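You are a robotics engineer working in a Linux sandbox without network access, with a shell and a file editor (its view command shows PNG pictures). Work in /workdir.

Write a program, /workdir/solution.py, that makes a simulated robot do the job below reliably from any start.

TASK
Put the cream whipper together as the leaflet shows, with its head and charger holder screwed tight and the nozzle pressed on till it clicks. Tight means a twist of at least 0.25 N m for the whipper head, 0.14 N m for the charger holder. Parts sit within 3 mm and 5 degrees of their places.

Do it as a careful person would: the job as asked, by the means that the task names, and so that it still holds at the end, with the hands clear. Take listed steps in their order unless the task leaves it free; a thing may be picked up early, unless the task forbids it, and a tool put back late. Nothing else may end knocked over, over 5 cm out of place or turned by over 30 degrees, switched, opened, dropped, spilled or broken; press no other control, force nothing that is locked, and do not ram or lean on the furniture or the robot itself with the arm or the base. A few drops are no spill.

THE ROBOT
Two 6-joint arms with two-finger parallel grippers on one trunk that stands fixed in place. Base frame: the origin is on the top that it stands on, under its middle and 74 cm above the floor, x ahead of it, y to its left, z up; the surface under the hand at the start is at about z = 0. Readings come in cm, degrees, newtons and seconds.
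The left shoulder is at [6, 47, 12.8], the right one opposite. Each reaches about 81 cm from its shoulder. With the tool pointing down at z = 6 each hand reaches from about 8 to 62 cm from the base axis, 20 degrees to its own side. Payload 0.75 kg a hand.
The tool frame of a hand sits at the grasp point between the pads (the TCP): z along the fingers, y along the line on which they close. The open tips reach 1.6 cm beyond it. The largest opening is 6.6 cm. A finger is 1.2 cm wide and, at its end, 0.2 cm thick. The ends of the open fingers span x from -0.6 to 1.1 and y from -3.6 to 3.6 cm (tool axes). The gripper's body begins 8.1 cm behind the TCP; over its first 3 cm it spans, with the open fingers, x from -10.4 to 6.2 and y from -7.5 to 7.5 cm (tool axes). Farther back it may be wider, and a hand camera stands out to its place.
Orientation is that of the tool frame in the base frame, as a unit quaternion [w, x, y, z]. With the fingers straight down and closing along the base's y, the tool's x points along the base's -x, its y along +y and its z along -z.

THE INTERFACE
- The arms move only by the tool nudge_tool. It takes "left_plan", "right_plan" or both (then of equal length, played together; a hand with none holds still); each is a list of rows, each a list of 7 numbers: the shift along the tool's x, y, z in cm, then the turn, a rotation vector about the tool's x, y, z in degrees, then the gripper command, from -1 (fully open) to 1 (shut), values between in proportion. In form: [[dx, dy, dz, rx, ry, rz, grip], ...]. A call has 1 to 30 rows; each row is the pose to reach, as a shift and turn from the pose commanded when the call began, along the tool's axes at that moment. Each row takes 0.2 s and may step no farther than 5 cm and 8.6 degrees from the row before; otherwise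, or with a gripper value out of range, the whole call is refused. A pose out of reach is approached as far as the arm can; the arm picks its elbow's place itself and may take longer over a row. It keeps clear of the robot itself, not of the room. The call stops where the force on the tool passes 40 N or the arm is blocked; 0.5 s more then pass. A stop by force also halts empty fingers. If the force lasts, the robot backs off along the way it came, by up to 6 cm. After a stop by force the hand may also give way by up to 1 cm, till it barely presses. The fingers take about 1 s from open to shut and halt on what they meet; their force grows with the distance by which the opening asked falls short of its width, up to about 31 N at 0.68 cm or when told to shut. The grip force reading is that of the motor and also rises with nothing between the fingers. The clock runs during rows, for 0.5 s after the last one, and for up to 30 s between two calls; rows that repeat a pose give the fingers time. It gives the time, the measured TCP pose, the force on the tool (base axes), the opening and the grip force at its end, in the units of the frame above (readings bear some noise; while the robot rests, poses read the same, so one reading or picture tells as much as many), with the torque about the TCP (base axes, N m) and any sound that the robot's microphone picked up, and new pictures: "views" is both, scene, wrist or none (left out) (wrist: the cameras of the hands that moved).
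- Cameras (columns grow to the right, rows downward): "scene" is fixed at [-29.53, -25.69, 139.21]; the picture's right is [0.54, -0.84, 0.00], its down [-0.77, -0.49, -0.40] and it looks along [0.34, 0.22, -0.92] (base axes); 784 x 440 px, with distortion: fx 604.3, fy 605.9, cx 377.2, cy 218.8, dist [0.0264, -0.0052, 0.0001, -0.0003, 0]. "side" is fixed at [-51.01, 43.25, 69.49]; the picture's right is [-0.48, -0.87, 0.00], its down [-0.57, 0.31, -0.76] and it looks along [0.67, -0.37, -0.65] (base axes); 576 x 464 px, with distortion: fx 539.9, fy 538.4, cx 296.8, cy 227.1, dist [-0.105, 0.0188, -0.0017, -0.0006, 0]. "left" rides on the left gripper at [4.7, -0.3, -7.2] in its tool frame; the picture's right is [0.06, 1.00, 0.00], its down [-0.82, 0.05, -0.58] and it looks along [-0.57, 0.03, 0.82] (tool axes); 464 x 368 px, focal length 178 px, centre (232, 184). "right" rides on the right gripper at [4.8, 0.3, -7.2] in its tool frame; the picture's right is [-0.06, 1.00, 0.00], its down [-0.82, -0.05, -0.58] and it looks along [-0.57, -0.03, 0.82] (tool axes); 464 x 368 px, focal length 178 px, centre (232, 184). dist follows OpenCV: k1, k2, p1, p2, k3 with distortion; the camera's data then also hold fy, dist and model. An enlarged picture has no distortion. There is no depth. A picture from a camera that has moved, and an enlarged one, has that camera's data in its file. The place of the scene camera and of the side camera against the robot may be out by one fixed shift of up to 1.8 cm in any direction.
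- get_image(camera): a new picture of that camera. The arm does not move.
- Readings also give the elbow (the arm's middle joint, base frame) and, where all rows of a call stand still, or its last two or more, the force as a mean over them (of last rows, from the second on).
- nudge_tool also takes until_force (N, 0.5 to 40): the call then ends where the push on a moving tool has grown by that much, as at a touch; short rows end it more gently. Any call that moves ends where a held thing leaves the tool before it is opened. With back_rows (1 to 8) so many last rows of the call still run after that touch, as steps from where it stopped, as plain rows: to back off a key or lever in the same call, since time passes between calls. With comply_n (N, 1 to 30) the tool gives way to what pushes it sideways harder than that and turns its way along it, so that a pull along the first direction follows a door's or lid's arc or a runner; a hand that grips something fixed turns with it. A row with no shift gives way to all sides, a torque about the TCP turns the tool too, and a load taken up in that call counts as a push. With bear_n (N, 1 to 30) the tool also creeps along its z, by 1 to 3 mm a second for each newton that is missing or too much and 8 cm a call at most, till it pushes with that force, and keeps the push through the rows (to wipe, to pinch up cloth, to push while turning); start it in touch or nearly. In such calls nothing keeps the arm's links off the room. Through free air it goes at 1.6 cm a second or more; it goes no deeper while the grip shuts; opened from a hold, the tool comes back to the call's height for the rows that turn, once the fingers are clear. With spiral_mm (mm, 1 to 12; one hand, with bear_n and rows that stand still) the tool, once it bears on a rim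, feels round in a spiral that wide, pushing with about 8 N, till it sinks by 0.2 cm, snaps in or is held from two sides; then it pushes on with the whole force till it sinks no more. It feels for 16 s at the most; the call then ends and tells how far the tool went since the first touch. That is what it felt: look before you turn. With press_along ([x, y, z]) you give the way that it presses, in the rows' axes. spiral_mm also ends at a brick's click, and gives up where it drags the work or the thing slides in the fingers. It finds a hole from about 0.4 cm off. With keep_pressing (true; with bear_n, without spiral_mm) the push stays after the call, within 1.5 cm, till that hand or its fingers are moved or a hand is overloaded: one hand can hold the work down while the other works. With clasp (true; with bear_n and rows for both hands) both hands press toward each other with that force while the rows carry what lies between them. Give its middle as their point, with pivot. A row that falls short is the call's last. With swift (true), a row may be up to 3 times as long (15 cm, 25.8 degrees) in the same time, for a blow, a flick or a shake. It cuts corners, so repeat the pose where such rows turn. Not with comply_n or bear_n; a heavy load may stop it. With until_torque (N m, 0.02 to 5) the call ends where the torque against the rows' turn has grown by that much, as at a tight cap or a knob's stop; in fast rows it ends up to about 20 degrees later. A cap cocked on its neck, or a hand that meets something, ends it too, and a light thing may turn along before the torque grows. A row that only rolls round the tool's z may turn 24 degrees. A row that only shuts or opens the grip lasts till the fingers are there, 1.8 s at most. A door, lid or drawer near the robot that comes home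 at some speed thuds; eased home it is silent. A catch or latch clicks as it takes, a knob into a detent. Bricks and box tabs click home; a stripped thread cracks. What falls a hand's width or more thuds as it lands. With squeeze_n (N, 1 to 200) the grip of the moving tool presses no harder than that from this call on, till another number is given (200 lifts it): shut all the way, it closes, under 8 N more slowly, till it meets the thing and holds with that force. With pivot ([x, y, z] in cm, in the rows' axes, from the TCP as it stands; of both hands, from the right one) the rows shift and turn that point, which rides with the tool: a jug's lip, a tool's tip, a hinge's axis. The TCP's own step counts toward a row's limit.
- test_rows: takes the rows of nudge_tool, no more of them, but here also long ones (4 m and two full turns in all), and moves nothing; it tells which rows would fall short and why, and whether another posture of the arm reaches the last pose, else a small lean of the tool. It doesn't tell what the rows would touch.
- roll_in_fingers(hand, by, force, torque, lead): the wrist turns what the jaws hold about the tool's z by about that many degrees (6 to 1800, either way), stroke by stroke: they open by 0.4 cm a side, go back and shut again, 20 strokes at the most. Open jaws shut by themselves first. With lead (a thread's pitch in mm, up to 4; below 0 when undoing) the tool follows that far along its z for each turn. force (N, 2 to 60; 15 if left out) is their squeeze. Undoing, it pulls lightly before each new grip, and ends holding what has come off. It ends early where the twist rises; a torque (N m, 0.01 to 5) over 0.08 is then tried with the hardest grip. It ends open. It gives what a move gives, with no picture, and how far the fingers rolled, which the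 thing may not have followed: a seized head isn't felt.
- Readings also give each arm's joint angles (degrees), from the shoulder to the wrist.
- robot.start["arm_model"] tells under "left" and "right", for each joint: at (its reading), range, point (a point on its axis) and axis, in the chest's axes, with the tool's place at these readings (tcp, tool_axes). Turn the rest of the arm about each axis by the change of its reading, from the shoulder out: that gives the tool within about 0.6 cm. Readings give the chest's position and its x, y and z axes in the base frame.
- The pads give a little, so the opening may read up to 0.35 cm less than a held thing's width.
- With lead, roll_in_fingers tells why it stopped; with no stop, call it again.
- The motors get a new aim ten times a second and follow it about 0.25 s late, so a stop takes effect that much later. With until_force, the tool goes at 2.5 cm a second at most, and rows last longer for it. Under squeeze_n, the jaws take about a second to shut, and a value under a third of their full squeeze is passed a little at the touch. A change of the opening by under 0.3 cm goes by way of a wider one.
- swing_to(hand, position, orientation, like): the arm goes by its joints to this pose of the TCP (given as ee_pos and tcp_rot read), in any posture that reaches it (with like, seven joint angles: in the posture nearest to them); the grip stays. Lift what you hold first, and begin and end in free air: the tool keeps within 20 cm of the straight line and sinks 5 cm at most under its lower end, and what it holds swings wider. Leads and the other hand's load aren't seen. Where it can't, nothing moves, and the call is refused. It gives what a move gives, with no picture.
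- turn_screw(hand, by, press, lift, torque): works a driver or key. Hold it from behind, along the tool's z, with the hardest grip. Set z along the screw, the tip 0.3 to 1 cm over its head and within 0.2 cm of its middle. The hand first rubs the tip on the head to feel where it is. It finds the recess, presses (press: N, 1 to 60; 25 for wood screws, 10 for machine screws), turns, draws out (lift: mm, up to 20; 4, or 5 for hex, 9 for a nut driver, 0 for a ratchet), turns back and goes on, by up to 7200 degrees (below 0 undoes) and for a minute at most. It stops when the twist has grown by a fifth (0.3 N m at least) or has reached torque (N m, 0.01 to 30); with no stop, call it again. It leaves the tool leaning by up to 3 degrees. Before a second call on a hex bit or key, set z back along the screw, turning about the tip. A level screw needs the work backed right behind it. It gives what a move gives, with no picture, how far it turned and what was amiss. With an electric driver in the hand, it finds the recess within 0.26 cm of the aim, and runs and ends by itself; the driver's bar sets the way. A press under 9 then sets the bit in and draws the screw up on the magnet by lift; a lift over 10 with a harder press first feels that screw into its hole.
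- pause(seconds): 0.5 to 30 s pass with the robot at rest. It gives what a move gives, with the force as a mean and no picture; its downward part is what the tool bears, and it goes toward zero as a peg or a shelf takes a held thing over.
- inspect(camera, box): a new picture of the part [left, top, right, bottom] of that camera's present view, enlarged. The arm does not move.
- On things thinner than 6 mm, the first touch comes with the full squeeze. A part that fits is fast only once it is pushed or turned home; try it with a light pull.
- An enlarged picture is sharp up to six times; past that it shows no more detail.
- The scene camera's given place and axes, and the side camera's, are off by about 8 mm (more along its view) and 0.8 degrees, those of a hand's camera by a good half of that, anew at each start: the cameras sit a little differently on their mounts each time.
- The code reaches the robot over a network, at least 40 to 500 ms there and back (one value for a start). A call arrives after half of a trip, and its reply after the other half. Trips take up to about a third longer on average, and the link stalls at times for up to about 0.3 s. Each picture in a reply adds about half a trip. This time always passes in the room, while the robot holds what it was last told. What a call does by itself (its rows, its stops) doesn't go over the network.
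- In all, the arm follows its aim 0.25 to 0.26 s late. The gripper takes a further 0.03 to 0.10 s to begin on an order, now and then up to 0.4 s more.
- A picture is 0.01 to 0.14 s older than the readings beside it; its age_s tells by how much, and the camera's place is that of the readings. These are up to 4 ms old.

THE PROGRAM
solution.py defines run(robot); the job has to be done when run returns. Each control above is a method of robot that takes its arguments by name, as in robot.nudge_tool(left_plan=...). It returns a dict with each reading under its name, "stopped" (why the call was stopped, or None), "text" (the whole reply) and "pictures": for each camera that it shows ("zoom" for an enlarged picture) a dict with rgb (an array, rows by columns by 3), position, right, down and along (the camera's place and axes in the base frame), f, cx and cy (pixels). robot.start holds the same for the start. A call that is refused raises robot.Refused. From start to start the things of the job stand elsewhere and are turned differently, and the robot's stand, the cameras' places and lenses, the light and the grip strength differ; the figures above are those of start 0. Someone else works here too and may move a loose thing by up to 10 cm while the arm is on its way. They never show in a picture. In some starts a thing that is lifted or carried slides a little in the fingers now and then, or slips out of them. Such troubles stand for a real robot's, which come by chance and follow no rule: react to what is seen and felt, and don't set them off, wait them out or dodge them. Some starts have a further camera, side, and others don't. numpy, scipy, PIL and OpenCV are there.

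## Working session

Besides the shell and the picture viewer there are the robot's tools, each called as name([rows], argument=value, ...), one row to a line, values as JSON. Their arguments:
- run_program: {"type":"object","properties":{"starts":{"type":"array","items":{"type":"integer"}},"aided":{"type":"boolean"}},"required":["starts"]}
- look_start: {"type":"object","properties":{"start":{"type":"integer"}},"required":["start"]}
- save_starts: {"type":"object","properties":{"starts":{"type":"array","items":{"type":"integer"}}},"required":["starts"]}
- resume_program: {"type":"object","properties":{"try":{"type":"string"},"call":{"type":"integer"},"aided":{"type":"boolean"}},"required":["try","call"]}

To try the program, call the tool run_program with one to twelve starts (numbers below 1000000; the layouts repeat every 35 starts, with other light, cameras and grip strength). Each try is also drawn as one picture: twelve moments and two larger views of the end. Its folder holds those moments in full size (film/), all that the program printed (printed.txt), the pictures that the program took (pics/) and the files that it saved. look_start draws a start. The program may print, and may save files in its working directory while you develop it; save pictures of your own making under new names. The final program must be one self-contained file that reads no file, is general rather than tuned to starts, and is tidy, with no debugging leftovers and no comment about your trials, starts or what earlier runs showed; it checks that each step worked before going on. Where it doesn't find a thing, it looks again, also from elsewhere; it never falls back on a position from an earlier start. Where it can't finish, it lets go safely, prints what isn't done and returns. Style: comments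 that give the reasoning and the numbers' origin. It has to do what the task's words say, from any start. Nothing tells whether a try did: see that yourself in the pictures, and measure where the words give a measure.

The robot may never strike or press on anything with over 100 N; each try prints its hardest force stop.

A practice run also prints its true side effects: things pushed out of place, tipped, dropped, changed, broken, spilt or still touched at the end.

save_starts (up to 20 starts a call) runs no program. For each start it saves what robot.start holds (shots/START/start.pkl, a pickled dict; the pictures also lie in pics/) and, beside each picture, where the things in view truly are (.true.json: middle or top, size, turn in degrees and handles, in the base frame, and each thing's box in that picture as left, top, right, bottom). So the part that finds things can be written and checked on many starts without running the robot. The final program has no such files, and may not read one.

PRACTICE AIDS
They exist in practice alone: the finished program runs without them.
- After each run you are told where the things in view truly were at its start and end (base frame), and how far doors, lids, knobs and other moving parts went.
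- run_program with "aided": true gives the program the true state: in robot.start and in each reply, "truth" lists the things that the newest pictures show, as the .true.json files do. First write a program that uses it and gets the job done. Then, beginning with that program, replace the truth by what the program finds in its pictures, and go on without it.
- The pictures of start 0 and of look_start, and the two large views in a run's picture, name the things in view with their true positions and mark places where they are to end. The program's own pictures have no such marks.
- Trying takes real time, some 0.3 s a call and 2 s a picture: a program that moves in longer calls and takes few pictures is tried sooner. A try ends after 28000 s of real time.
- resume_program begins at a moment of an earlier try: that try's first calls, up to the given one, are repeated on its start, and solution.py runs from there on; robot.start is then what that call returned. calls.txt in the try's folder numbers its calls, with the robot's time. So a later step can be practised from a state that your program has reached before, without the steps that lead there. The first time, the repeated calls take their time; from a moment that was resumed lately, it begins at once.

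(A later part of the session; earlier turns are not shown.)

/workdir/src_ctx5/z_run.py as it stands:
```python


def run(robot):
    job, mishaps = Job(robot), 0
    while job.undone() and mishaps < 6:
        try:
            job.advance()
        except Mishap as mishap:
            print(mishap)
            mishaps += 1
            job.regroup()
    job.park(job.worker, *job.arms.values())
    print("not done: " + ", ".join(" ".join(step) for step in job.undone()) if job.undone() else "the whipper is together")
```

```bash
cd /workdir; cat src/e_survey.py src/f_arm.py
```

```text
# ---------------------------------------------------------------- calibration

class Survey:
    """One least-squares estimate of the arms' joint offsets, all cameras' mounts and the places of standing things.

    The readings are some degrees off, but constant joint offsets explain nearly all of that. Things of known shape
    that stand upright on the table serve as landmarks: every sighting of one improves the whole estimate.
    """

    def __init__(self):
        self.index, self.mounts, self.sightings = {}, {}, []
        self.x, self.cov = np.zeros(0), np.zeros((0, 0))
        self.old, self.pull = np.zeros((0, 0)), np.zeros(0)  # the priors and older sightings say: old @ x = pull

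    def declare(self, key, value, sigma):
        self.index[key] = np.arange(len(self.x), len(self.x) + len(value))
        variance = np.square(sigma)
        self.x, self.cov = np.r_[self.x, value], block_diag(self.cov, np.diag(variance))
        self.old, self.pull = block_diag(self.old, np.diag(1 / variance)), np.r_[self.pull, value / variance]

    def __getitem__(self, key):
        return self.x[self.index[key]]

    def add_camera(self, name, mount):
        """mount: the given pose, of a hand camera in its tool's frame. The sigmas are the stated errors."""
        self.mounts[name] = mount
        if name in SHOULDER:
            self.declare(name, np.zeros(6), [0.5, 0.35, 0.6] + [0.4] * 3)
            self.declare((name, "joints"), np.zeros(6), [1.2, 1.2, 1.5, 2.5, 2.5, 2.0])
            self.declare((name, "foot"), np.zeros(3), [0.3, 0.3, 0.1])
        else:
            self.declare(name, np.zeros(6), [1.2] * 3 + [0.6] * 3)

    def add_mark(self, pose, spread, rise):
        """A new landmark (x, y, z, yaw); spread and rise are how far its place and its height are in doubt."""
        key = len(self.index)
        self.declare(key, vec(*pose.p, pose.yaw), [spread, spread, rise, 20])
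        return key

    def mark(self, key):
        return Pose(self[key][:3], spin(self[key][3]))

    def mount(self, name):
        return self.mounts[name].moved(self[name][:3], self[name][3:])

    def tool(self, side, angles):
        """Where the tool truly is at these joint readings."""
        return links(side, angles + self[side, "joints"])[2].moved(self[side, "foot"])

    def angles(self, side, tool, like):
        """The joint readings at which the tool is truly at this pose, or None."""
        a = joints(side, tool.moved(-self[side, "foot"]), like)
        return None if a is None else a - self[side, "joints"]

    def camera(self, name, angles=None):
        return self.mount(name) if angles is None else self.tool(name, angles) @ self.mount(name)

    def _drift(self, name, angles, point, key):
        """How a landmark moves against a camera (shift at the point, turn) per unit of each unknown."""
        J = np.zeros((6, len(self.x)))

        def hinge(columns, origins, axes):
            J[:, columns] = -np.r_[np.radians(np.cross(axes, point - origins)).T, axes.T]

        frame = np.eye(3) if angles is None else self.tool(name, angles).R
        J[:3, self.index[name][:3]] = -frame
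        hinge(self.index[name][3:], self.camera(name, angles).p, frame.T)
        if angles is not None and key != "fingers":
            hinge(self.index[name, "joints"], *hinges(name, angles + self[name, "joints"]))
            J[:3, self.index[name, "foot"]] = -np.eye(3)
        if key not in ("fingers", None):
            J[[0, 1, 2, 5], self.index[key]] = 1
        return J

    def doubt(self, view, point, key=None):
        """Standard deviation (cm across the line of sight) of where a view should show a landmark's point."""
        J = self._drift(view.name, view.angles, point, key)[:3]
        J = view.pose.R[:, :2].T @ J
        return float(np.sqrt(np.linalg.eigvalsh(J @ self.cov @ J.T)[-1]))

    @staticmethod
    def _sighting(found, key):
        view = found.view
        S, b = found.evidence()
        return view.name, view.angles, key, found.shape, view.pose.inv() @ found.pose, S @ block_diag(view.pose.R, view.pose.R), b

    def _residual(self, name, angles, key, shape, seen, S, b):
        camera = self.camera(name, angles)
        seen = camera @ seen
        expected = self.tool(name, angles) if key == "fingers" else self.mark(key)
        turned = turn_of(between(seen.axis, expected.axis) if shape.round else expected.R @ seen.R.T)
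        S = S @ block_diag(camera.R.T, camera.R.T)
        J = self._drift(name, angles, seen(shape.middle), key)
        if shape.round:
            J[5] = 0
        return S @ np.r_[expected(shape.middle) - seen(shape.middle), turned] - b, S @ J

    def absorb(self, fits):
        """Take in one picture's fits (by landmark, or "fingers"); returns the keys of those that disagree with the rest."""
        sightings = {key: self._sighting(found, key) for key, found in fits.items()}
        rows = {key: self._residual(*sighting) for key, sighting in sightings.items()}

        def misfit(without=None):
            kept = [row for key, row in rows.items() if key != without]
            if not kept:
                return 0.0
            r, J = (np.concatenate(part) for part in zip(*kept))
            return r @ np.linalg.solve(np.eye(len(r)) + J @ self.cov @ J.T, r)

        while rows:
            worst = min(rows, key=misfit)
            if misfit() - misfit(worst) < 7 ** 2:  # seven standard deviations
                break
            del rows[worst]
        self.sightings += [sightings[key] for key in rows]
        for n in range(3 if rows else 0):
            self._improve(settled=n > 0, retire=max(0, len(self.sightings) - 30) if n == 2 else 0)
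        return [key for key in fits if key not in rows]

    def _improve(self, settled, retire):
        """One Gauss-Newton step. Sightings that fit badly lose weight; the oldest are kept only as linear terms."""
        H, g = self.old.copy(), self.pull.copy()
        for i, sighting in enumerate(self.sightings, 1):
            r, J = self._residual(*sighting)
            w = 1 / (1 + r @ r / 16) if settled else 1 / np.sqrt(1 + r @ r / 400)
            H += w * J.T @ J
            g += w * J.T @ (J @ self.x - r)
            if i == retire:
                self.old, self.pull = H.copy(), g.copy()
        del self.sightings[:retire]
        self.cov = np.linalg.inv(H)
        self.x = np.linalg.solve(H, g)


# ---------------------------------------------------------------- moving an arm

OPEN = 6.6
# Friction holds a joint until its aim leads by this much (degrees); measured by creeping each joint to and fro.
PLAY = vec(0.17, 0.55, 0.35, 0.15, 0.17, 0.15)
STIFFNESS = vec(0.75, 3.0, 4.0, 0.17, 0.65, 0.18)  # N m per degree, from force readings against the joints' lag
SWEEP = vec(1.2, 1.0, 0.85, 0.4, 0.4, 0.25)  # the most that any bit of the arm moves, in cm per degree of each joint
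PARK = vec(0, -19, 91, 0, 109, 0)  # drawn in, pointing ahead, hand down and above everything on the table
READY = vec(0, -19, 91, 0, -35, 0)  # the same with the wrist bent up, as it is for a grip from the side

# The arm as balls (x, y, z, radius), laid over pictures of it: a finger, the hand's rails, camera, motor and wrist.
FINGER_BALLS = np.array([(0.33, 0.15, 1.2, 0.65), (0.1, 0.45, 0, 1.0), (-0.1, 0.9, -1.6, 1.5), (0, 1.5, -3.6, 2.2),
                         (-0.2, 2.2, -6.3, 2.8)])
HAND_BALLS = np.array([*[(x, y, -9.9, 2.1) for x in (-1.9, 1.5) for y in (-5.9, -2, 2, 5.9)],
                       (4.9, 0, -8.4, 1.9), (3.8, 0, -11, 1.8), (-5.2, 0, -11.3, 2.6), (-9, -1.1, -12, 3.3),
                       (-9, 1.1, -12, 3.3), (0, 0, -13.5, 3.3), (0, 0, -17.5, 3.8)])
FOREARM_BALLS = np.array([(0, 5), (0.17, 5), (0.35, 3.8), (0.53, 3.8), (0.7, 4.5), (0.87, 5.5), (1, 5.5)])  # share, radius
UPPER_BALLS = np.array([(0.2, 3.5), (0.4, 3), (0.6, 3), (0.8, 3.5), (1, 5.5)])


class Mishap(Exception):
    """Something did not go as it should; the job takes stock and tries again."""


def line(start, end, step=3.0, degrees=7.0):
    """Poses along the straight way, without the start."""
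    shift, rotation = end.p - start.p, turn_of(end.R @ start.R.T)
    n = int(max(1, np.ceil(norm(shift) / step), np.ceil(norm(rotation) / degrees)))
    return [start.moved(shift * i / n, rotation * i / n) for i in range(1, n + 1)]


def backed(tool, distance):
    return tool @ Pose((0, 0, -distance))


def home(angles):
    """The rest posture with the wrist bent the same way."""
    return PARK if angles[4] > 0 else READY


def bent(angles, like):
    """Whether the wrist is bent the same way, and enough so that its two rolls can be told apart."""
    return angles[4] * np.sign(like[4]) > 12


class Arm:
    """Takes true tool poses and commands ahead of them by each joint's play and sag, which it learns as it goes."""

    def __init__(self, robot, side, survey):
        self.robot, self.side, self.survey = robot, side, survey
        self.signs = vec(-1, 1, 1, -1, 1, -1) if side == "left" else np.ones(6)
        self.read(robot.start)
        self.aim = self.angles.copy()  # the joint angles last commanded; rows are given from their pose
        self.sag = np.zeros(6)
        self.grip = 1 - 2 * min(self.width, OPEN) / OPEN
        self.load = self.hold = None  # the name of what it carries, and that thing's pose in the tool frame
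        self.firm = True  # whether the load sits well enough to be worked with

    def read(self, reply):
        self.reply = reply
        self.angles = np.delete(reply[self.side + "_joint angles"], 2) * self.signs
        w, x, y, z = reply[self.side + "_tcp_rot"]
        self.refine(Pose(reply[self.side + "_ee_pos"], Rotation.from_quat([x, y, z, w]).as_matrix()))
        self.width, self.twist = reply[self.side + "_gripper_width"], reply[self.side + "_wrist_torque"][2]

    def refine(self, reading):
        """The tool's pose is read more finely than the joints."""
        self.reading, exact = reading, joints(self.side, reading, self.angles)
        if exact is not None and np.abs(exact - self.angles).max() < 2:
            self.angles = exact

    @property
    def tool(self):
        return self.survey.tool(self.side, self.angles)

    def balls(self, angles, opening):
        """Rows (x, y, z, radius): the fingers' ten come first, the upper arm's five last."""
        a, foot = angles + self.survey[self.side, "joints"], self.survey[self.side, "foot"]
        elbow, wrist, tool = links(self.side, a)
        fingers = [on_finger(FINGER_BALLS[:, :3], opening, side) for side in (-1, 1)]
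        upper = (spin(a[0]) @ pitch(a[1]))[:, 2] * UPPER[2]
        centres = np.r_[tool(np.concatenate([*fingers, HAND_BALLS[:, :3]])), wrist + FOREARM_BALLS[:, :1] * (elbow - wrist),
                        SHOULDER[self.side] + UPPER_BALLS[:, :1] * upper]
        radii = [rows[:, -1] for rows in (FINGER_BALLS, FINGER_BALLS, HAND_BALLS, FOREARM_BALLS, UPPER_BALLS)]
        return np.c_[centres + foot, np.concatenate(radii)]

    def solve(self, poses, like=None):
        """Joint readings for a run of tool poses, or None where one is out of reach."""
        path, a = [], self.angles if like is None else like
        for pose in poses:
            a = self.survey.angles(self.side, pose, a)
            if a is None or (a < LOWEST).any() or (a > HIGHEST).any():
                return None
            path.append(a)
        return path

    def call(self, control, **arguments):
        try:
            self.read(getattr(self.robot, control)(**arguments))
        except self.robot.Refused as refusal:
            raise Mishap(f"the {self.side} arm's move was refused ({refusal})") from None
        if self.reply["stopped"]:  # the robot now aims at where it is
            self.aim, self.sag = self.angles.copy(), np.zeros(6)
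            if "left the tool" in self.reply["stopped"]:
                self.load = None
            if "amount asked" not in self.reply["stopped"]:
                raise Mishap(f"the {self.side} arm stopped ({self.reply['stopped']})")
        return not self.reply["stopped"]

    def leap(self, angles):
        """The robot's own move by the joints, which unlike rows can pass a straight wrist."""
        pose = links(self.side, angles)[2]
        x, y, z, w = Rotation.from_matrix(pose.R).as_quat().tolist()
        self.call("swing_to", hand=self.side, position=pose.p.tolist(), orientation=[w, x, y, z],
                  like=np.insert(angles * self.signs, 2, 0).tolist())
        self.aim, self.sag = angles.copy(), np.zeros(6)

    def steps(self, a, b):
        """Joint angles from a to b that lie within a row's limits (5 cm, 8.6 degrees) of one another."""
        move = links(self.side, a)[2].inv() @ links(self.side, b)[2]
        if norm(move.p) < 4.9 and norm(turn_of(move.R)) < 8.45:
            return [b]
        return self.steps(a, (a + b) / 2) + self.steps((a + b) / 2, b)

    def send(self, aims, **options):
        """Command these joint angles, in as many rows and calls as their limits need. False: a stop asked for came."""
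        steps = [step for a, b in zip([self.aim, *aims], aims) for step in self.steps(a, b)]
        while steps:
            start, rows = links(self.side, self.aim)[2].inv(), []
            while steps and len(rows) < 30:
                move = start @ links(self.side, steps[0])[2]
                if norm(turn_of(move.R)) > 170:  # a rotation vector can't tell more than half a turn
                    break
                rows.append([*move.p.tolist(), *turn_of(move.R).tolist(), float(self.grip)])
                self.aim = steps.pop(0)
            if not self.call("nudge_tool", **{self.side + "_plan": rows}, **options):
                return False
            if "out of reach" in self.reply["text"] or np.abs(self.aim - self.angles).max() > 12:
                self.leap(self.angles)  # so that the robot's aim is known again
                raise Mishap(f"the {self.side} arm did not follow")
        return True

    def follow(self, path, push=None, rest=0, touching=False, **options):
        """Go through these joint readings; push is a force (N, base axes) to exert on whatever is there."""
        if path is None:
            raise Mishap(f"a pose is out of the {self.side} arm's reach")
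        before = last = self.angles
        lead, aims = np.zeros(6), []
        for a in path:
            moving = np.abs(a - last) > 0.07
            lead, last = np.where(moving, PLAY * np.sign(a - last), lead), np.where(moving, a, last)
            aims.append(a + lead + self.sag + self.yielding(a, push))
        done = self.send(aims + aims[-1:] * rest, **options)
        if done and push is None and not touching:
            lag = self.aim - self.angles
            told = np.where(lead != 0, lag - lead, np.clip(self.sag, lag - PLAY, lag + PLAY))
            # Each landing scatters by 0.1 degrees, so after a short move only a part of the miss is sag.
            self.sag += np.clip(0.45 + norm(self.angles - before) / 40, 0, 1) * np.clip(told - self.sag, -1.5, 1.5)
        return done

    def yielding(self, a, force):
        """By how much the joints give under a force at the tool."""
        if force is None:
            return np.zeros(6)
        points, axes = hinges(self.side, a)
        return np.cross(axes, links(self.side, a)[2].p - points) @ force / 100 / STIFFNESS

    def go(self, pose, step=2.0, within=None, **options):
        """Straight to a pose, step cm a row; with within (cm), correct until the readings say that it is that near."""
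        self.follow(self.solve(line(self.tool, pose, step)), **options)
        for _ in range(7 if within else 0):
            before = self.miss(pose)
            if before < within:
                return
            self.follow(self.solve([pose]))
            if self.miss(pose) > max(1.2, 0.8 * before):
                break
        if within and self.miss(pose) > max(within, 0.5):  # friction alone leaves less
            raise Mishap(f"something holds the {self.side} hand back")

    def miss(self, pose):
        off = pose.inv() @ self.tool
        return max(norm(off.p), 0.15 * norm(turn_of(off.R)))

    def swing(self, stops):
        """By the joints from stop to stop, easing in and out so that no corner is cut and a load isn't jolted."""
        path, last = [], self.angles
        for stop in stops:
            n = int(max(norm((stop - last) * SWEEP) / (2.2 if self.load else 3), np.abs(stop - last).max() / 6)) + 2
            path += [last + (stop - last) * (1 - np.cos(np.pi * i / n)) / 2 for i in range(1, n + 1)]
            last = stop
        self.follow(path, rest=1)

    def pause(self):
        self.call("pause", seconds=0.5)
        return self

    def open(self, width=OPEN):
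        self.grip, self.load = 1 - 2 * min(width, OPEN) / OPEN, None
        self.send([self.aim])

    def shut(self):
        self.grip = 1
        self.send([self.aim] * 2)


class Room:
    """The solids that one arm has to keep clear of, and ways between them."""

    def __init__(self, arm, solids):
        self.arm, self.solids = arm, [(solid, pose.inv()) for solid, pose in solids]

    def body(self, angles, opening, loaded):
        balls = self.arm.balls(angles, opening)[:-5]
        if loaded:
            shape, place = SHAPES[self.arm.load], self.arm.survey.tool(self.arm.side, angles) @ self.arm.hold
            skin = hoops(*[(shape.radius, z) for z in np.linspace(0, shape.height, int(shape.height / 2) + 2)])
            balls = np.r_[balls, np.c_[place(skin), np.full(len(skin), 0.4)]]
        return balls

    def measure(self, path, opening, loaded=False):
        """For each posture the least distance (cm) to any solid, and the heights of all balls' undersides."""
        balls = np.array([self.body(a, opening, loaded) for a in path])
        gaps = [(solid.distance(into(balls[..., :3])) - balls[..., 3]).min(1) for solid, into in self.solids]
        return np.min(gaps, 0), balls[..., 2] - balls[..., 3]

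    def gap(self, path, opening):
        """The least distance along a path; -1 if it is None or takes more than the fingers within 0.7 cm of the table."""
        if path is None:
            return -1.0
        gaps, bottoms = self.measure(path, opening)
        return gaps.min() if bottoms[:, 10:].min() > 0.7 else -1.0

    def route(self, goal):
        """Joint stops from where the arm is to the goal: the shortest way by a few higher and drawn-in postures."""
        arm, loaded, rest = self.arm, self.arm.load is not None, home(goal)
        nodes = [arm.angles, goal]
        for a in nodes[:2]:
            tool = arm.survey.tool(arm.side, a)
            for pose in (tool.moved(7 * UP), tool.moved(15 * UP), backed(tool, 10)):
                nodes += arm.solve([pose], a) or []
            nodes += [rest + (a[0], 0, 0, 0, 0, roll) for roll in (a[5], 0)]
            nodes += [a + (0, -lift, 0, 0, lift * (rest is PARK), 0) for lift in (12, 25)]
        nodes += [rest + (a[0], 0, 0, 0, 0, b[5]) for a, b in ((arm.angles, goal), (goal, arm.angles))]
        nodes = nodes[:2] + [a for a in nodes[2:] if (a > LOWEST).all() and (a < HIGHEST).all() and bent(a, rest)]
        ends, bottoms = self.measure(nodes[:2], arm.width, loaded)
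        floor = min(15, bottoms.min()) - 1  # 14 cm is above anything that someone may have put in the way

        def free(a, b, growth):  # 2 cm covers sag and trailing; less will do near an end that is itself closer
            path = np.linspace(a, b, int(norm((b - a) * SWEEP) / 1.5) + 3)
            gaps, bottoms = self.measure(path, arm.width, loaded)
            need = ends - 0.3 + growth * np.linalg.norm((path[:, None] - nodes[:2]) * SWEEP, axis=2)
            return bottoms.min() > floor and (gaps > np.minimum(2, need.min(1))).all()

        for growth in (0.15, 0):
            queue, reached = [(0.0, [0])], set()
            while queue:
                length, way = heapq.heappop(queue)
                if way[-1] in reached or len(way) > 1 and not free(nodes[way[-2]], nodes[way[-1]], growth):
                    continue
                if way[-1] == 1:
                    return [nodes[i] for i in way[1:]]
                reached.add(way[-1])
                for i in set(range(len(nodes))) - reached:
                    heapq.heappush(queue, (length + 5 + norm((nodes[i] - nodes[way[-1]]) * SWEEP), way + [i]))
        raise Mishap(f"the {arm.side} arm has no free way")
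```

```bash
cd /workdir; cat src/g_find.py src/h_eyes.py
```

```text
# ---------------------------------------------------------------- finding things in a picture

SPOTS = grid(np.arange(-22, 48, 0.5), np.arange(-50, 50, 0.5))


def standing(view, name, spots, others=(), count=3):
    """Fits of a thing standing on the likeliest of the spots, best first; score joins colour and outline."""
    shape, fits = SHAPES[name], []
    spots = spots[view.inside(view.pixels(spots + shape.middle)) & ((spots - view.pose.p) @ view.pose.axis > 1)]
    if not len(spots):
        return fits
    match = colour_match(view, shape, spots)
    keep = match > 0.2
    for solid, pose in view.covers:
        keep[keep] = ~solid.hides(pose.inv()(spots[keep] + shape.middle), pose.inv()(view.pose.p))
    spots, match = spots[keep], match[keep]
    for i in peaks(spots, match, 2.0, 0.5 * match.max(initial=0), count):
        pose, reach = Pose(spots[i]), 0.6 * view.scale(spots[i] + shape.middle) + 1
        if not shape.round:
            pose = best_yaw(view, shape, pose, reach, others)
        found = fit(view, shape, pose, [0.6, 0.6, 0.15, 0.5, 0.5, 8], reach, others)
        found.match = match[i]
        found.score = found.merit * match[i] * min(1, found.shown / 0.6)
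        fits.append(found)
    return sorted(fits, key=lambda found: -found.score)


def best_yaw(view, shape, pose, reach, others=()):
    def merit(yaw):
        outline = Outline(view, shape, Pose(pose.p, spin(yaw)), others, spacing=2.5)
        return outline.best_shift(reach, max(0.8, reach / 6))[1] if len(outline) > 8 else 0

    return Pose(pose.p, spin(max(range(0, 360, 12), key=merit)))


def slid_in_hand(view, shape, hold):
    """The best fit of a held part that may have slid down between the pads and swivelled there (tool frame)."""
    guesses = []
    for slide in np.arange(-0.4, shape.height - hold.inv()(PAD)[2] + 0.4, 0.4):
        for swivel in range(-30, 31, 10):
            pose = Pose(PAD, pitch(swivel)) @ Pose(-PAD) @ hold @ Pose(-slide * UP)
            outline, reach = Outline(view, shape, pose, spacing=5), 0.3 * view.scale(pose(shape.middle))
            guesses.append((outline.best_shift(reach)[1] if len(outline) > 8 else 0, pose, reach))
    fits = [fit(view, shape, pose, [0.25, 0.05, 0.3, 0.5, 5, 4], reach, origin=pose.inv()(PAD))
            for _, pose, reach in sorted(guesses, key=lambda guess: -guess[0])[:5]]
    return max(fits, key=lambda found: found.merit)


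def find_leaflet(view):
    """It stands beyond the parts, facing the robot, or behind the post, facing the same way as the robot."""
    best, pose = 0, None
    for yaw in (*range(-117, -60, 3), *range(63, 120, 3)):
        spots = grid(np.arange(28, 56) if yaw < 0 else np.arange(-36, -10), np.arange(-28, 29))
        match = colour_match(view, LEAFLET, spots, yaw)
        if match.max() > best:
            best, pose = match.max(), Pose(spots[match.argmax()], spin(yaw))
    if pose is None:
        return None
    found = fit(view, LEAFLET, pose, [1, 1, 0.1, 0.2, 0.2, 3], 1.5 * view.scale(pose.p))
    found.match = best
    found.score = best * found.merit
    return found


def find_table(view):
    """The table as a solid: the convex hull of all that has its colour, apart from specks."""
    bare = view.sample(view.tint("table"), SPOTS[:, None]).reshape(len(np.unique(SPOTS[:, 0])), -1) > 0.5
    labels, _ = ndimage.label(ndimage.binary_opening(bare, np.ones((5, 5))))
    areas = np.bincount(labels.ravel())
    spots = SPOTS[((labels > 0) & (areas[labels] > 0.2 * areas[1:].max(initial=0))).ravel()]
    return Hull(np.r_[spots - 50 * UP, spots + 50 * UP]) if len(spots) > 2000 else None


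# ---------------------------------------------------------------- keeping track of the things

class Eyes:
    """Where everything is. Each picture checks the things in it, and looks for those that have gone missing."""

    def __init__(self, robot, survey, arms):
        self.robot, self.survey, self.arms = robot, survey, arms
        self.marks = {}  # the things whose place is known, with their landmarks
        self.built = {"bottle": 0.0}  # the parts of the whipper so far, with the heights of their feet
        self.leaflet = self.table = None
        pictures = robot.start["pictures"]
        self.fixed = [name for name in ("scene", "side") if name in pictures]
        for name in self.fixed:
            survey.add_camera(name, View(pictures[name]).given)
        for side, arm in arms.items():
            survey.add_camera(side, arm.reading.inv() @ View(pictures[side]).given)
        for side in arms:
            self.sight_fingers(self.view(side, pictures[side]))
        self.overview(self.view("scene", pictures["scene"]))

    def pose(self, name):
        if name not in self.marks:
            raise Mishap(f"the {name} is not where it was")
        return self.survey.mark(self.marks[name])

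    def things(self):
        return {name: self.pose(name) for name in self.marks}

    def expect(self, name, pose, spread=20.0, rise=0.003):
        """From now on the thing is taken to be at this pose, give or take spread sideways and rise in height."""
        self.marks[name] = self.survey.add_mark(pose, spread, rise)

    def loosen(self):
        """The whipper may have been nudged."""
        for name in self.showing():
            self.expect(name, Pose((*self.pose(name).p[:2], self.built[name]), self.pose(name).R), 0.25)

    def add(self, name, pose):
        """A part has been put on the whipper."""
        self.built[name] = pose.p[2]
        self.expect(name, pose, 0.15)
        for hidden in self.built.keys() - self.showing():
            self.marks.pop(hidden, None)

    def remove(self, name):
        """A part is not on the whipper after all."""
        del self.built[name]
        self.marks.pop(name, None)
        for part in self.showing() if "bottle" in self.marks else ():
            if part not in self.marks:
                self.expect(part, self.pose(SEATS[part].on) @ Pose((*SEATS[part].at, SEATS[part].rest)), 0.15)

    def showing(self):
        """The whipper's parts but for the gasket under the head and the charger in the holder."""
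        return [name for name in self.built if dict(gasket="head", charger="holder").get(name) not in self.built]

    @property
    def top(self):
        """The whipper's uppermost large part, by which it is found."""
        return [name for name in self.built if name in ("bottle", "gasket", "head")][-1]

    def lost(self):
        held = [arm.load for arm in self.arms.values()]
        return [name for name in SHAPES if name not in self.marks and name not in held
                and (name not in self.built or name == self.top)]

    def solids(self, things):
        solids = [(HULLS[name], pose) for name, pose in things.items()] + [(hull, Pose()) for hull in FIXED]
        if "head" in things:
            solids.append((HULLS["lever"], things["head"]))
        return solids + ([(HULLS["leaflet"], self.leaflet.pose)] if self.leaflet else [])

    def view(self, camera, picture):
        view = View(picture)
        view.name, view.angles = camera, None
        if camera in self.arms:
            self.arms[camera].refine(view.given @ self.survey.mounts[camera].inv())
            view.angles = self.arms[camera].angles.copy()
        return self.dress(view)

    def dress(self, view):
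        """The picture with its camera's pose as now estimated, and with what stands in its way."""
        view = copy.copy(view)
        view.pose, view.covers = self.survey.camera(view.name, view.angles), self.solids({})
        for side, arm in self.arms.items():
            if side == view.name:
                view.covers += [(hull, arm.tool) for hull in finger_hulls(arm.width)]
            else:
                view.covers.append((Balls(arm.balls(arm.angles, arm.width) * (1, 1, 1, 0.85)), Pose()))
            if arm.load:
                view.covers.append((SHAPES[arm.load], arm.tool @ arm.hold))
        return view

    def take(self, camera):
        return self.view(camera, self.robot.get_image(camera=camera)["pictures"][camera])

    def zoom(self, view, point):
        """An enlargement at about 14 pixels per cm around a point."""
        size = vec(view.w, view.h) * view.scale(point) / 14
        corner = np.clip(view.pixels(point) - size / 2, 0, vec(view.w, view.h) - size)
        reply = self.robot.inspect(camera=view.name, box=[int(v) for v in (*corner, *(corner + size))])
        return self.view(view.name, reply["pictures"]["zoom"])

    def sight_fingers(self, view):
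        arm = self.arms[view.name]
        view.covers = []
        found = fit(view, finger_edges(arm.width), arm.tool, [0.6] * 3 + [0.4] * 3, 1.3 * view.scale(arm.tool.p),
                    depths=np.arange(-2.1, 2.2, 0.3))
        if found.merit > 0.3:
            self.survey.absorb({"fingers": found})

    def others(self, view, name):
        """The other things, as far as they could hide some of this one."""
        sight = unit(view.pose.p - self.pose(name).p) if name in self.marks else None
        return [(SHAPES[other], self.pose(other)) for other in self.marks if other != name and
                (sight is None or norm(np.cross(self.pose(other).p - self.pose(name).p, sight)) < 17)]

    def search(self, view, name):
        """Fits of a thing on any spot that no other thing takes up."""
        family = self.built if name in self.built else [name]
        rest = {other: pose for other, pose in self.things().items() if other not in family}
        spots = SPOTS
        for solid, pose in self.solids(rest):
            spots = spots[solid.distance(pose.inv()(spots + 0.5 * UP)) > 0.6 * SHAPES[name].radius]
        return standing(view, name, spots + self.built.get(name, 0) * UP, [(SHAPES[other], rest[other]) for other in rest])

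    def confirm(self, view, name):
        """A fit of the thing near its known place, False if it should show there but doesn't, None if it is hidden."""
        shape, pose, others = SHAPES[name], self.pose(name), self.others(view, name)
        outline = Outline(view, shape, pose, others)
        shown, doubt = len(outline) / outline.total, self.survey.doubt(view, pose(shape.middle), self.marks[name])
        if shown < 0.3:
            return None
        if doubt < 0.45:
            loose, reach = [doubt + 0.1] * 3 + [0.5, 0.5, 4], 3 * doubt * view.scale(pose.p) + 2
            found = fit(view, shape, pose, loose, reach, others)
            if name == "head" and found.merit < 0.55:  # its rim fits however it is turned
                turned = fit(view, shape, best_yaw(view, shape, found.pose, 3, others), loose, reach, others)
                found = turned if turned.merit > found.merit + 0.05 else found
            if found.merit > 0.28 and found.shown > 0.3:
                return found
        else:
            around = np.arange(-3 * doubt, 3 * doubt + 0.5, 0.5)
            fits = standing(view, name, pose.p + grid(around, around), others, 2)
            if fits and fits[0].score > SURE[name]:
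                return fits[0]
        return False if shown > 0.7 else None

    def update(self, view):
        """Use a picture; returns the fits of the things seen in it."""
        answers = {name: self.confirm(view, name) for name in self.marks}
        seen = {name: found for name, found in answers.items() if found}
        odd = self.survey.absorb({self.marks[name]: found for name, found in seen.items()})
        view = self.dress(view)
        for name in SHAPES:
            doubted = answers.get(name) is False or self.marks.get(name) in odd
            if doubted:
                seen.pop(name, None)
            if not (name in self.lost() or doubted and (name not in self.built or name == self.top)):
                continue
            fits = self.search(view, name)
            if fits and fits[0].score > SURE[name]:
                seen[name] = fits[0]
                self.moved(name, fits[0])
            elif doubted and self.gone(view, name):
                print(f"the {name} has gone from its place")
                for part in self.built if name in self.built else [name]:
                    self.marks.pop(part, None)
        return seen

    def gone(self, view, name):
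        """Whether there is nothing but table where the thing should show."""
        shape, pose = SHAPES[name], self.pose(name)
        sure = self.survey.doubt(view, pose(shape.middle), self.marks[name]) < 0.5
        return sure and np.nanmean(view.sample(view.tint("table"), pose(shape.colour[1])[None])) > 0.85

    def pin(self, name, found):
        """Let one sighting alone say where a thing is. That cancels the arm's flex in the posture it was taken in."""
        self.expect(name, Pose((*found.pose.p[:2], self.built.get(name, 0)), spin(found.pose.yaw)))
        self.survey.absorb({self.marks[name]: found})

    def moved(self, name, found):
        if name in self.marks and norm(found.pose.p - self.pose(name).p) > 1:
            print(f"the {name} has moved by {norm(found.pose.p - self.pose(name).p):.1f} cm")
        self.pin(name, found)
        for part in self.showing() if name in self.built else ():
            if part != name:
                at = SEATS[part].at if part in SEATS else MID
                self.expect(part, self.pose(name) @ Pose((*at, self.built[part] - self.built[name])), 0.15)

    def overview(self, view):
        """Use a picture of a fixed camera, which also shows the leaflet and how far the table goes."""
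        view.covers = [cover for cover in view.covers if cover[0] is not HULLS["leaflet"]]
        found = find_leaflet(view)
        if found and found.match > 0.6 and (not self.leaflet or found.score > 0.8 * self.leaflet.score):
            self.leaflet = found
        if view.name == "scene":
            self.table = find_table(view)
        self.update(self.dress(view))

    def scan(self):
        """Look at the table with the fixed cameras, enlarging what might be a missing thing."""
        for camera in self.fixed:
            view = self.take(camera)
            self.overview(view)
            for name in self.lost():
                for found in self.search(view, name):
                    if name in self.lost() and found.match > 0.35:
                        self.update(self.zoom(view, found.pose(SHAPES[name].middle)))
            if self.leaflet and not self.lost():
                break

    def look(self, arm):
        """Use a picture of a hand's camera: first for what it holds, then for what stands around."""
        view = self.take(arm.side)
        if arm.load:
            self.in_hand(arm, view)
        return self.update(self.dress(view))

    def sight(self, arm, name):
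        """Look, and place a thing by this picture; returns its fit."""
        found = self.look(arm).get(name)
        if not found:
            raise Mishap(f"the {name} does not show where it should")
        self.pin(name, found)
        return found

    def sight_flank(self, arm):
        """Place the bottle by its two sides, as the hand sees them that is about to grip it."""
        view, pose = self.take(arm.side), self.pose("bottle")
        found = fit(view, FLANK, pose, [0.5, 0.5, 0.02, 0.3, 0.3, 1], 1.5 * view.scale(pose(FLANK.middle)), depths=(-1, -0.5, 0, 0.5, 1))
        if found.merit < 0.3 or self.survey.absorb({self.marks["bottle"]: found}):
            raise Mishap("the bottle does not show where it should")
        self.pin("bottle", found)
        return found

    def in_hand(self, arm, view):
        """Measure how the load sits.

        One picture can hardly tell a small slide from a small swivel, so the part counts as gripped unless a clearly
        different pose fits clearly better.
        """
        name, shape, close = arm.load, SHAPES[arm.load], copy.copy(view)
        close.pose, close.covers = self.survey.mount(arm.side), [(hull, Pose()) for hull in finger_hulls(arm.width)]
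        if arm.width < 0.5 * GRIPS[name].width:
            raise Mishap(f"the {name} has slipped out of the fingers")
        found = fit(close, shape, arm.hold, [0.12, 0.05, 0.03, 0.3, 0.3, 2], 0.2 * close.scale(arm.hold(shape.middle)),
                    origin=arm.hold.inv()(PAD))
        slid = slid_in_hand(close, shape, arm.hold) if found.merit < 0.6 else found
        shift, swivel = norm(slid.pose.p - found.pose.p), angle_between(slid.pose.axis, found.pose.axis)
        if slid.merit > max(0.3, found.merit + 0.13) and (shift > 0.45 or swivel > 9):
            print(f"the {name} has slid by {shift:.1f} cm and swivelled by {swivel:.0f} degrees in the fingers")
            found = slid
        arm.hold = found.pose
        if found.merit < 0.22 or arm.hold.inv()(PAD)[2] > GRIPS[name].limit:
            arm.firm = False
        return found
```

```bash
cd /workdir; cat src/i_plan.py src/z_run.py exp/dev.py t34.py
```

```text
# ---------------------------------------------------------------- choosing how to do it

LEANS = (0, 15, -15, 30, -30, 45, -45)
HEADINGS = range(0, 360, 15)
Fetch = namedtuple("Fetch", "cost arm tool hover")


def hand(heading, lean=0):
    """Fingers down and the hand camera looking toward the heading; with lean, the fingers point a little that way."""
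    return spin(heading) @ pitch(180 - lean)


def grasp(name, pose, R):
    """The tool pose, turned as R, that has the pads' middle on the part's axis."""
    grip = GRIPS[name]
    return Pose(pose(grip.height * UP), R) @ Pose((-TIP_X, 0, grip.depth - TIP))


def opening_for(name):
    return min(OPEN, GRIPS[name].width + 2.2)


def misses_lever(tool, head):
    """The lever points along the head's y; from 20 degrees before its x to 60 after, the open fingers pass it."""
    return abs(wrap(bearing(tool.R[:, 1]) - head.yaw - 20, 180)) <= 30


def upright(hold, heading):
    """The tool's orientation, with this heading, at which the part that it holds stands upright."""
    R = between(pitch(180) @ hold.axis, UP) @ pitch(180)
    return spin(heading + 90 - bearing(R[:, 1])) @ R


def carrying(hold, heading, foot, aside=0.0):
    """The tool pose that has the part upright with its foot at a point, or that far beyond it along the heading."""
    R = upright(hold, heading)
    return Pose(foot + aside * spin(heading)[:, 0] - R @ hold.p, R)


def seat_point(name, things, z):
    return things[SEATS[name].on]((*SEATS[name].at, z))


def stance(bottle, heading):
    """The way to a side grip: down before the bottle, then in. The hand's motor is on top, its camera underneath.

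    The tips pass the axis by 0.8 cm only, as the fingers' roots are too narrow for the bottle.
    """
    return [Pose(bottle.p + spin(heading) @ vec(-back, 0, z), spin(heading) @ pitch(95))
            for back, z in ((10, 20), (9, 13), (7, 7.5), (0.8, 7.5))]


def without(things, *names):
    return {name: pose for name, pose in things.items() if name not in names}


class Planner:
    """Geometry only: which arm takes a part and how, and where the whipper is built. things maps names to poses."""

    def __init__(self, arms, eyes):
        self.arms, self.eyes = arms, eyes

    def other(self, arm):
        return next(other for other in self.arms.values() if other is not arm)

    def room(self, arm, things, beside=None):
        """beside: the other arm's joint angles, if not its present ones."""
        other = self.other(arm)
        return Room(arm, self.eyes.solids(things) + [(Balls(other.balls(other.angles if beside is None else beside, OPEN)), Pose())])

    @staticmethod
    def cost(room, poses, opening, least=0.5, like=PARK):
        """Low for a run of poses that is well clear of everything and far from the joints' limits; inf if it can't be."""
        path = room.arm.solve(poses, like)
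        if path is None or not all(a[2] > 30 and abs(a[5]) < 165 and bent(a, like) for a in path):
            return np.inf  # an elbow within 20 degrees of straight has 1 cm of reach left
        gap = room.gap(path, opening)
        strain = abs(path[0][5]) / 240 + abs(path[0][3]) / 120 + max(0, 25 - min(abs(a[4]) for a in path)) / 10
        return np.inf if gap < least else 1.2 * max(0.0, least + 1.3 - gap) + strain

    def takings(self, arm, name, things, lean, beside):
        """The ways to take a part at one lean, best first. The hand comes from above the bottle's height if it can."""
        room, pose, ways = self.room(arm, without(things, name), beside), things[name], []
        for heading in HEADINGS:
            tool = grasp(name, pose, hand(heading, lean))
            if name == "head" and not misses_lever(tool, pose):
                continue
            for extra, height in ((0, 16), (0.5, 10)):
                rise = max(height - GRIPS[name].height, 10 if name == "bottle" else 5)
                hover = rise / np.cos(np.radians(lean))
                cost = self.cost(room, [tool.moved(rise * UP), *[backed(tool, f * hover) for f in (1, 0.6, 0.3, 0)],
                                        tool.moved(rise / 2 * UP)], opening_for(name))
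                if cost < np.inf:
                    ways.append(Fetch(cost + extra + (lean / 28) ** 2, arm, tool, hover))
                    break
        return sorted(ways, key=lambda way: way.cost)

    def setting(self, arm, name, hold, things, beside=None, spot=None):
        """(cost, heading) of the best way to put a held part on the whipper, or on a spot of the table."""
        room = self.room(arm, things if spot is not None else without(things, "gasket", "charger", *["bottle"] * (name in ("gasket", "head"))), beside)

        def way(heading):
            if spot is not None:
                poses = [carrying(hold, heading, spot + z * UP) for z in (10, 5, 0)]
            else:
                seat = SEATS[name]
                poses = [carrying(hold, heading, seat_point(name, things, z), aside)
                         for z, aside in ((seat.over + 3, seat.aside), (seat.over + 1, 0), (seat.rest, 0))]
            return self.cost(room, poses + [backed(poses[-1], 6)], opening_for(name)), heading

        return min(way(heading) for heading in HEADINGS)

    def fetch(self, name, things, arms, beside=PARK, spot=None):
        """The best way for one of these arms to take a part and set it down, or None."""
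        best = Fetch(np.inf, None, None, None)
        for lean in LEANS:
            for arm in arms if (lean / 28) ** 2 < best.cost else ():
                for way in self.takings(arm, name, things, lean, beside)[:1]:
                    if way.cost < best.cost:
                        cost, _ = self.setting(arm, name, way.tool.inv() @ things[name], without(things, name), beside, spot)
                        best = min(best, way._replace(cost=way.cost + cost), key=lambda way: way.cost)
        return best if best.arm else None

    def screwing(self, worker, things):
        """The cost for this arm of turning parts on the bottle: 300 degrees of roll at the head's and holder's heights."""
        bottle = things["bottle"].p
        outward = bearing(bottle - SHOULDER[worker.side])
        poses = [Pose(bottle + spin(outward) @ vec(out, 0, z), hand(outward + way * turned))
                 for out, z, way in ((0, 14, 1), (1.4, 26.5, -1)) for turned in range(-150, 151, 50)]
        return self.cost(self.room(worker, without(things, "bottle", *SEATS), PARK), poses, OPEN, 1.5)

    def steadying(self, helper, things, beside=None):
        """(cost, heading) of the best side grip on the bottle."""
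        room, bottle = self.room(helper, without(things, *self.eyes.built), beside), things["bottle"]
        straight = bearing(bottle.p - SHOULDER[helper.side])
        return min((self.cost(room, stance(bottle, straight + off), OPEN, 1.0, READY) + abs(off) / 60, straight + off)
                   for off in range(-70, 71, 10))

    def free_spots(self, things, apart):
        """Spots of the table that lie this far from all things and 8 cm from its edge."""
        spots = grid(np.arange(2, 36, 2), np.arange(-26, 27, 2))
        for solid, pose in self.eyes.solids(things):
            spots = spots[solid.distance(pose.inv()(spots + 0.5 * UP)) > apart]
        return spots[self.eyes.table.distance(spots) < -8] if self.eyes.table else spots

    def effort(self, worker, things):
        """The cost of the rest of the job, with the bottle where it is in things and this arm doing the turning."""
        helper = self.other(worker)
        total = self.screwing(worker, things)
        if total < np.inf:
            total += self.steadying(helper, without(things, "gasket", "head"), PARK)[0]
        head = Pose(things["bottle"].p + 12 * UP, spin(bearing(things["bottle"].p - SHOULDER[worker.side])))
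        for name in SEATS:
            if total == np.inf or name in self.eyes.built:
                continue
            way = self.fetch(name, things, [worker] if name == "nozzle" else [worker, helper])
            if way:
                total += way.cost + 0.5 * (way.arm is helper)
            else:  # it has to be handed over by way of the table, where the charger is hard to stand up
                able = any(self.takings(arm, name, things, lean, PARK) for lean in LEANS for arm in (worker, helper))
                total += (6 if name == "charger" else 3) if able else np.inf
            things = without(things, name)
            if name in ("head", "holder"):
                things[name] = head if name == "head" else things["head"] @ Pose((*INLET, SEATS[name].rest))
        return total

    def site(self, things):
        """(worker, spot): the arm that turns the parts, and where the bottle should stand (None: where it is)."""
        choices = [(self.effort(arm, things), arm, None) for arm in self.arms.values()]
        if "head" not in self.eyes.built:
            rest = without(things, *self.eyes.built)

            def guess(arm, spot):  # best at 40 cm from the shoulder, with the parts in reach and room all round
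                shared = norm(spot - SHOULDER[self.other(arm).side]) < 60
                far = sum(0.8 if shared and name != "nozzle" else 2 for name in rest
                          if name in SEATS and norm(rest[name].p - SHOULDER[arm.side]) > 62)
                near = min(norm(pose.p - spot) for pose in rest.values())
                return abs(norm(spot - SHOULDER[arm.side]) - 42) / 5 + far + max(0, 12 - near) / 2

            ranked = sorted(((arm, spot) for arm in self.arms.values() for spot in self.free_spots(rest, 5)),
                            key=lambda choice: guess(*choice))
            tried = []
            for arm, spot in ranked:
                if len(tried) == 7 or min(choice[0] for choice in choices) < 6:
                    break
                there = dict(rest, bottle=Pose(spot))
                if any(arm is other and norm(spot - place) < 4 for other, place in tried) or self.screwing(arm, there) > 1.5:
                    continue
                cost = self.effort(arm, there)
                way = cost < np.inf and self.fetch("bottle", dict(rest, bottle=things["bottle"]), self.arms.values(), spot=spot)
                if way:
                    tried.append((arm, spot))
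                    choices.append((cost + way.cost + 3, arm, spot))
        cost, arm, spot = min(choices, key=lambda choice: choice[0])
        if cost == np.inf:
            raise Mishap("there is no place to build the whipper")
        return arm, spot

    def handover(self, name, things, worker):
        """(way, spot): how the other arm can stand a part where this one can take it on."""
        giver, rest = self.other(worker), without(things, name)

        def guess(spot):
            return (max(norm(spot - SHOULDER[side]) for side in SHOULDER) / 3
                    + max(0, 14 - norm(spot - things["bottle"].p)) + max(0, 10 - min(norm(pose.p - spot) for pose in rest.values())))

        choices = []
        for spot in sorted(self.free_spots(rest, 3.5), key=guess)[:24:2]:
            onward = self.fetch(name, dict(rest, **{name: Pose(spot, things[name].R)}), [worker])
            way = onward and self.fetch(name, things, [giver], spot=spot)
            if way:
                choices.append((way.cost + onward.cost, way, spot))
            if len(choices) == 3:
                break
        if not choices:
            raise Mishap(f"the {name} can't be brought to the whipper")
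        return min(choices, key=lambda choice: choice[0])[1:]


def attempt(action):
    """Whether an action went through."""
    try:
        action()
        return True
    except Mishap as mishap:
        print(mishap)
        return False


def run(robot):
    job, mishaps = Job(robot), 0
    while job.undone() and mishaps < 8:
        if not attempt(job.advance):
            mishaps += 1
            attempt(job.regroup) or attempt(job.regroup)
    for arm in sorted(job.arms.values(), key=lambda arm: arm is job.helper):
        attempt(lambda: job.park(arm))
    print("not done: " + ", ".join(" ".join(step) for step in job.undone()) if job.undone() else "the whipper is together")


# ================= development wrapper (not part of the final program)
import pickle, time, traceback, builtins
np.set_printoptions(precision=2, suppress=True, linewidth=170)
_N={'whipper bottle':'bottle','whipper gasket':'gasket','whipper head':'head','gas charger':'charger','charger holder':'holder','whipper nozzle':'nozzle','charger block':'block'}
_LOG=[]; _TXT=[]; _T={}; _ST={'t':0}
def dbg(*a): _TXT.append('%3d %4.0f '%(len(_LOG)-1,_ST['t'])+' '.join(str(x) for x in a))
def print(*a): dbg('PRINT',*a); builtins.print('%d:'%(len(_LOG)-1),*a)
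def _tp(t):
    R=spin(t['yaw']); p=vec(*t['centre'][:2],t['foot_top_z'][0])
    return Pose(p-R@vec(0,.65,0) if 'head' in t['name'] else p,R)
def _pack(r):
    r=dict(r); r['pictures']={k:dict(p,rgb=cv2.imencode('.png',p['rgb'])[1]) for k,p in (r.get('pictures') or {}).items()}; return r
_W={}; _J=[]
def _watch(r):
    """log true slides in the hand and things that move by themselves"""
    if not _J or not hasattr(_J[0],'arms'): return
    for t in r.get('truth',[]):
        n=_N.get(t['name'],t['name']); c=vec(*t['centre']); key='w'
        for h,a in _J[0].arms.items():
            if a.load==n:
                b=copy.copy(a); b.read(r); c=b.tool.inv()(c); key=h
        o=_W.get(n)
        if o and o[0]==key and norm(c-o[1])>(.22 if key!='w' else 1.4 if n=='head' else .45) or o and key=='w' and abs(t['tilt']-o[2])>2:
            dbg('  TRUE',n,'in '+key if key!='w' else 'at %s'%c,'moved',c-o[1],'tilt',t['tilt'])
        elif o and o[0]==key: continue
        _W[n]=(key,c,t['tilt'])
_ji=Job.__init__
def _ji2(self,*a): _J[:]=[self]; _ji(self,*a)
Job.__init__=_ji2
class _Spy:
    def __init__(s,robot): s._r=robot; s.start=robot.start; s.Refused=robot.Refused; s._note('start',{},robot.start)
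    def _note(s,n,k,r):
        _LOG.append((n,k,_pack(r))); _ST['t']=r.get('time',_ST['t'])
        if r.get('pictures'): _T.clear(); _T.update({_N[t['name']]:t for t in r.get('truth',[]) if t['name'] in _N})
        x=[l for l in r['text'].split('\n') if l.startswith(('heard','stopped'))]
        if x: dbg('REPLY',x)
        if 'out of reach' in r['text']: dbg('REPLY out of reach')
        if 'time' in r: _watch(r)
    def __getattr__(s,n):
        def f(**k):
            r=getattr(s._r,n)(**k); s._note(n,k,r); return r
        return f
def _trace(cls,name,after=None):
    f=getattr(cls,name)
    def g(self,*a,**k):
        if not after: dbg('>>',name,*[getattr(x,'side',x if isinstance(x,(str,int,float,np.ndarray)) else '%s lean %.0f cost %.1f'%(x.arm.side,angle_between(x.tool.axis,-UP),x.cost) if isinstance(x,Fetch) else '') for x in a])
        r=f(self,*a,**k)
        if after: after(self,r,*a)
        return r
    setattr(cls,name,g)
def _err(E,n):
    if n not in _T or n not in E.marks: return ''
    t=_tp(_T[n]); return '%s'%(E.pose(n).p-t.p)[:2]+('y%.0f'%wrap(E.pose(n).yaw-t.yaw) if n=='head' else '')+(' TILT%d'%_T[n]['tilt'] if _T[n]['tilt']>1 else '')
def _upd(E,seen,view): dbg('  view',view.name,' '.join('%s:%.2f%s'%(n[:3],f.merit,_err(E,n)) for n,f in seen.items()),'LOST %s'%E.lost() if E.lost() else '')
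def _sig(E,f,arm,n): dbg('  sight',n,'%.2f'%f.merit,_err(E,n),'fit-mark',f.pose.p-E.pose(n).p,'tilt %.1f'%angle_between(f.pose.axis,UP),'true z',_T[n]['foot_top_z'] if n in _T else '')
def _inh(E,f,arm,view):
    n=arm.load; P=arm.tool@arm.hold; t=_T.get(n)
    dbg('  hand',n,'%.2f'%f.merit,'pinch',arm.hold(GRIPS[n].height*UP),'axis',arm.hold.axis,'w',arm.width,*(('err',P(SHAPES[n].middle+(vec(0,.65,0) if n=='head' else 0))-t['centre'],'tilt %.1f/%d'%(angle_between(P.axis,UP),t['tilt'])) if t else ()))
for _n in 'take_stock seek choose_site pick put stow hand_over mount press steady release screw stroke regroup'.split(): _trace(Job,_n)
_trace(Eyes,'sight_flank',lambda E,f,arm:_sig(E,f,arm,'bottle')); _trace(Eyes,'update',_upd); _trace(Eyes,'sight',_sig); _trace(Eyes,'in_hand',_inh)
_trace(Job,'take_stock',lambda J,r:[dbg('  cal',h,J.eyes.survey[h,'joints'],J.eyes.survey[h,'foot'],J.eyes.survey[h]) for h in SHOULDER])
_trace(Job,'stroke',lambda J,r,*a:dbg('  stroke',*J.last_stroke)); _trace(Job,'mount',lambda J,r,*a:dbg('  short %.2f'%J.last_short))
_run=run
def run(robot):
    t=time.process_time()
    try: _run(_Spy(robot))
    except BaseException:
        print(traceback.format_exc()[-900:])
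    finally:
        builtins.print('cpu %.0f calls %d time %.0f'%(time.process_time()-t,len(_LOG),_ST['t']))
        if not _ST.get('replay'): pickle.dump(_LOG,open('log.pkl','wb')); open('dev.txt','w').write('\n'.join(_TXT)+'\n')
from t29 import *
from t30 import rep
def all_round(f):
    if f.merit==0: return 0
    d=f.outline.normal[:,1]
    return np.prod([max(f.trust[g].mean(),0.02) if g.any() else .3 for g in (d<-.6,abs(d)<=.6,d>.6)])**(1/3)
def firm(v,sh,hold):
    return fit(v,sh,hold,[0.12,0.05,0.03,0.3,0.3,2],0.2*v.scale(hold(sh.middle)),origin=hold.inv()(PAD))
def search(v,name,hold):
    sh=SHAPES[name]; F=[]
    for slide in np.arange(0,sh.height-hold.inv()(PAD)[2]+.1,0.45):
        for sw in range(-24,25,12):
            p=Pose(PAD,pitch(sw))@Pose(-PAD)@hold@Pose((0,0,-slide))
            F.append(fit(v,sh,p,[0.15,0.05,0.25,0.5,5,4],0.3*v.scale(p(sh.middle)),origin=p.inv()(PAD)))
    return max(F,key=all_round)
if __name__=='__main__':
  for k,h in H.items():
    if len(sys.argv)>1 and not any(a in k[0] or a==h['name'] for a in sys.argv[1:]): continue
    v=close(h); hold=Pose(*h['hold']); n=h['name']; sh=SHAPES[n]
    if k[0].startswith('023') and n=='charger': hold=Pose(*H['023_start6',213]['hold'])
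    a=firm(v,sh,hold); t=time.process_time(); b=search(v,n,hold); t=time.process_time()-t
    P=GRIPS[n].height*UP
    print(k[0][:3],k[0][9:],k[1],n[:4],'t%d'%h['true']['tilt'],'| %.2f'%all_round(a),rep(h,a),'| %.2f'%all_round(b),rep(h,b),'sl %.2f sw %.0f'%((a.pose(P)-b.pose(P))@a.pose.axis,angle_between(a.pose.axis,b.pose.axis)),'%.1fs'%t)
```

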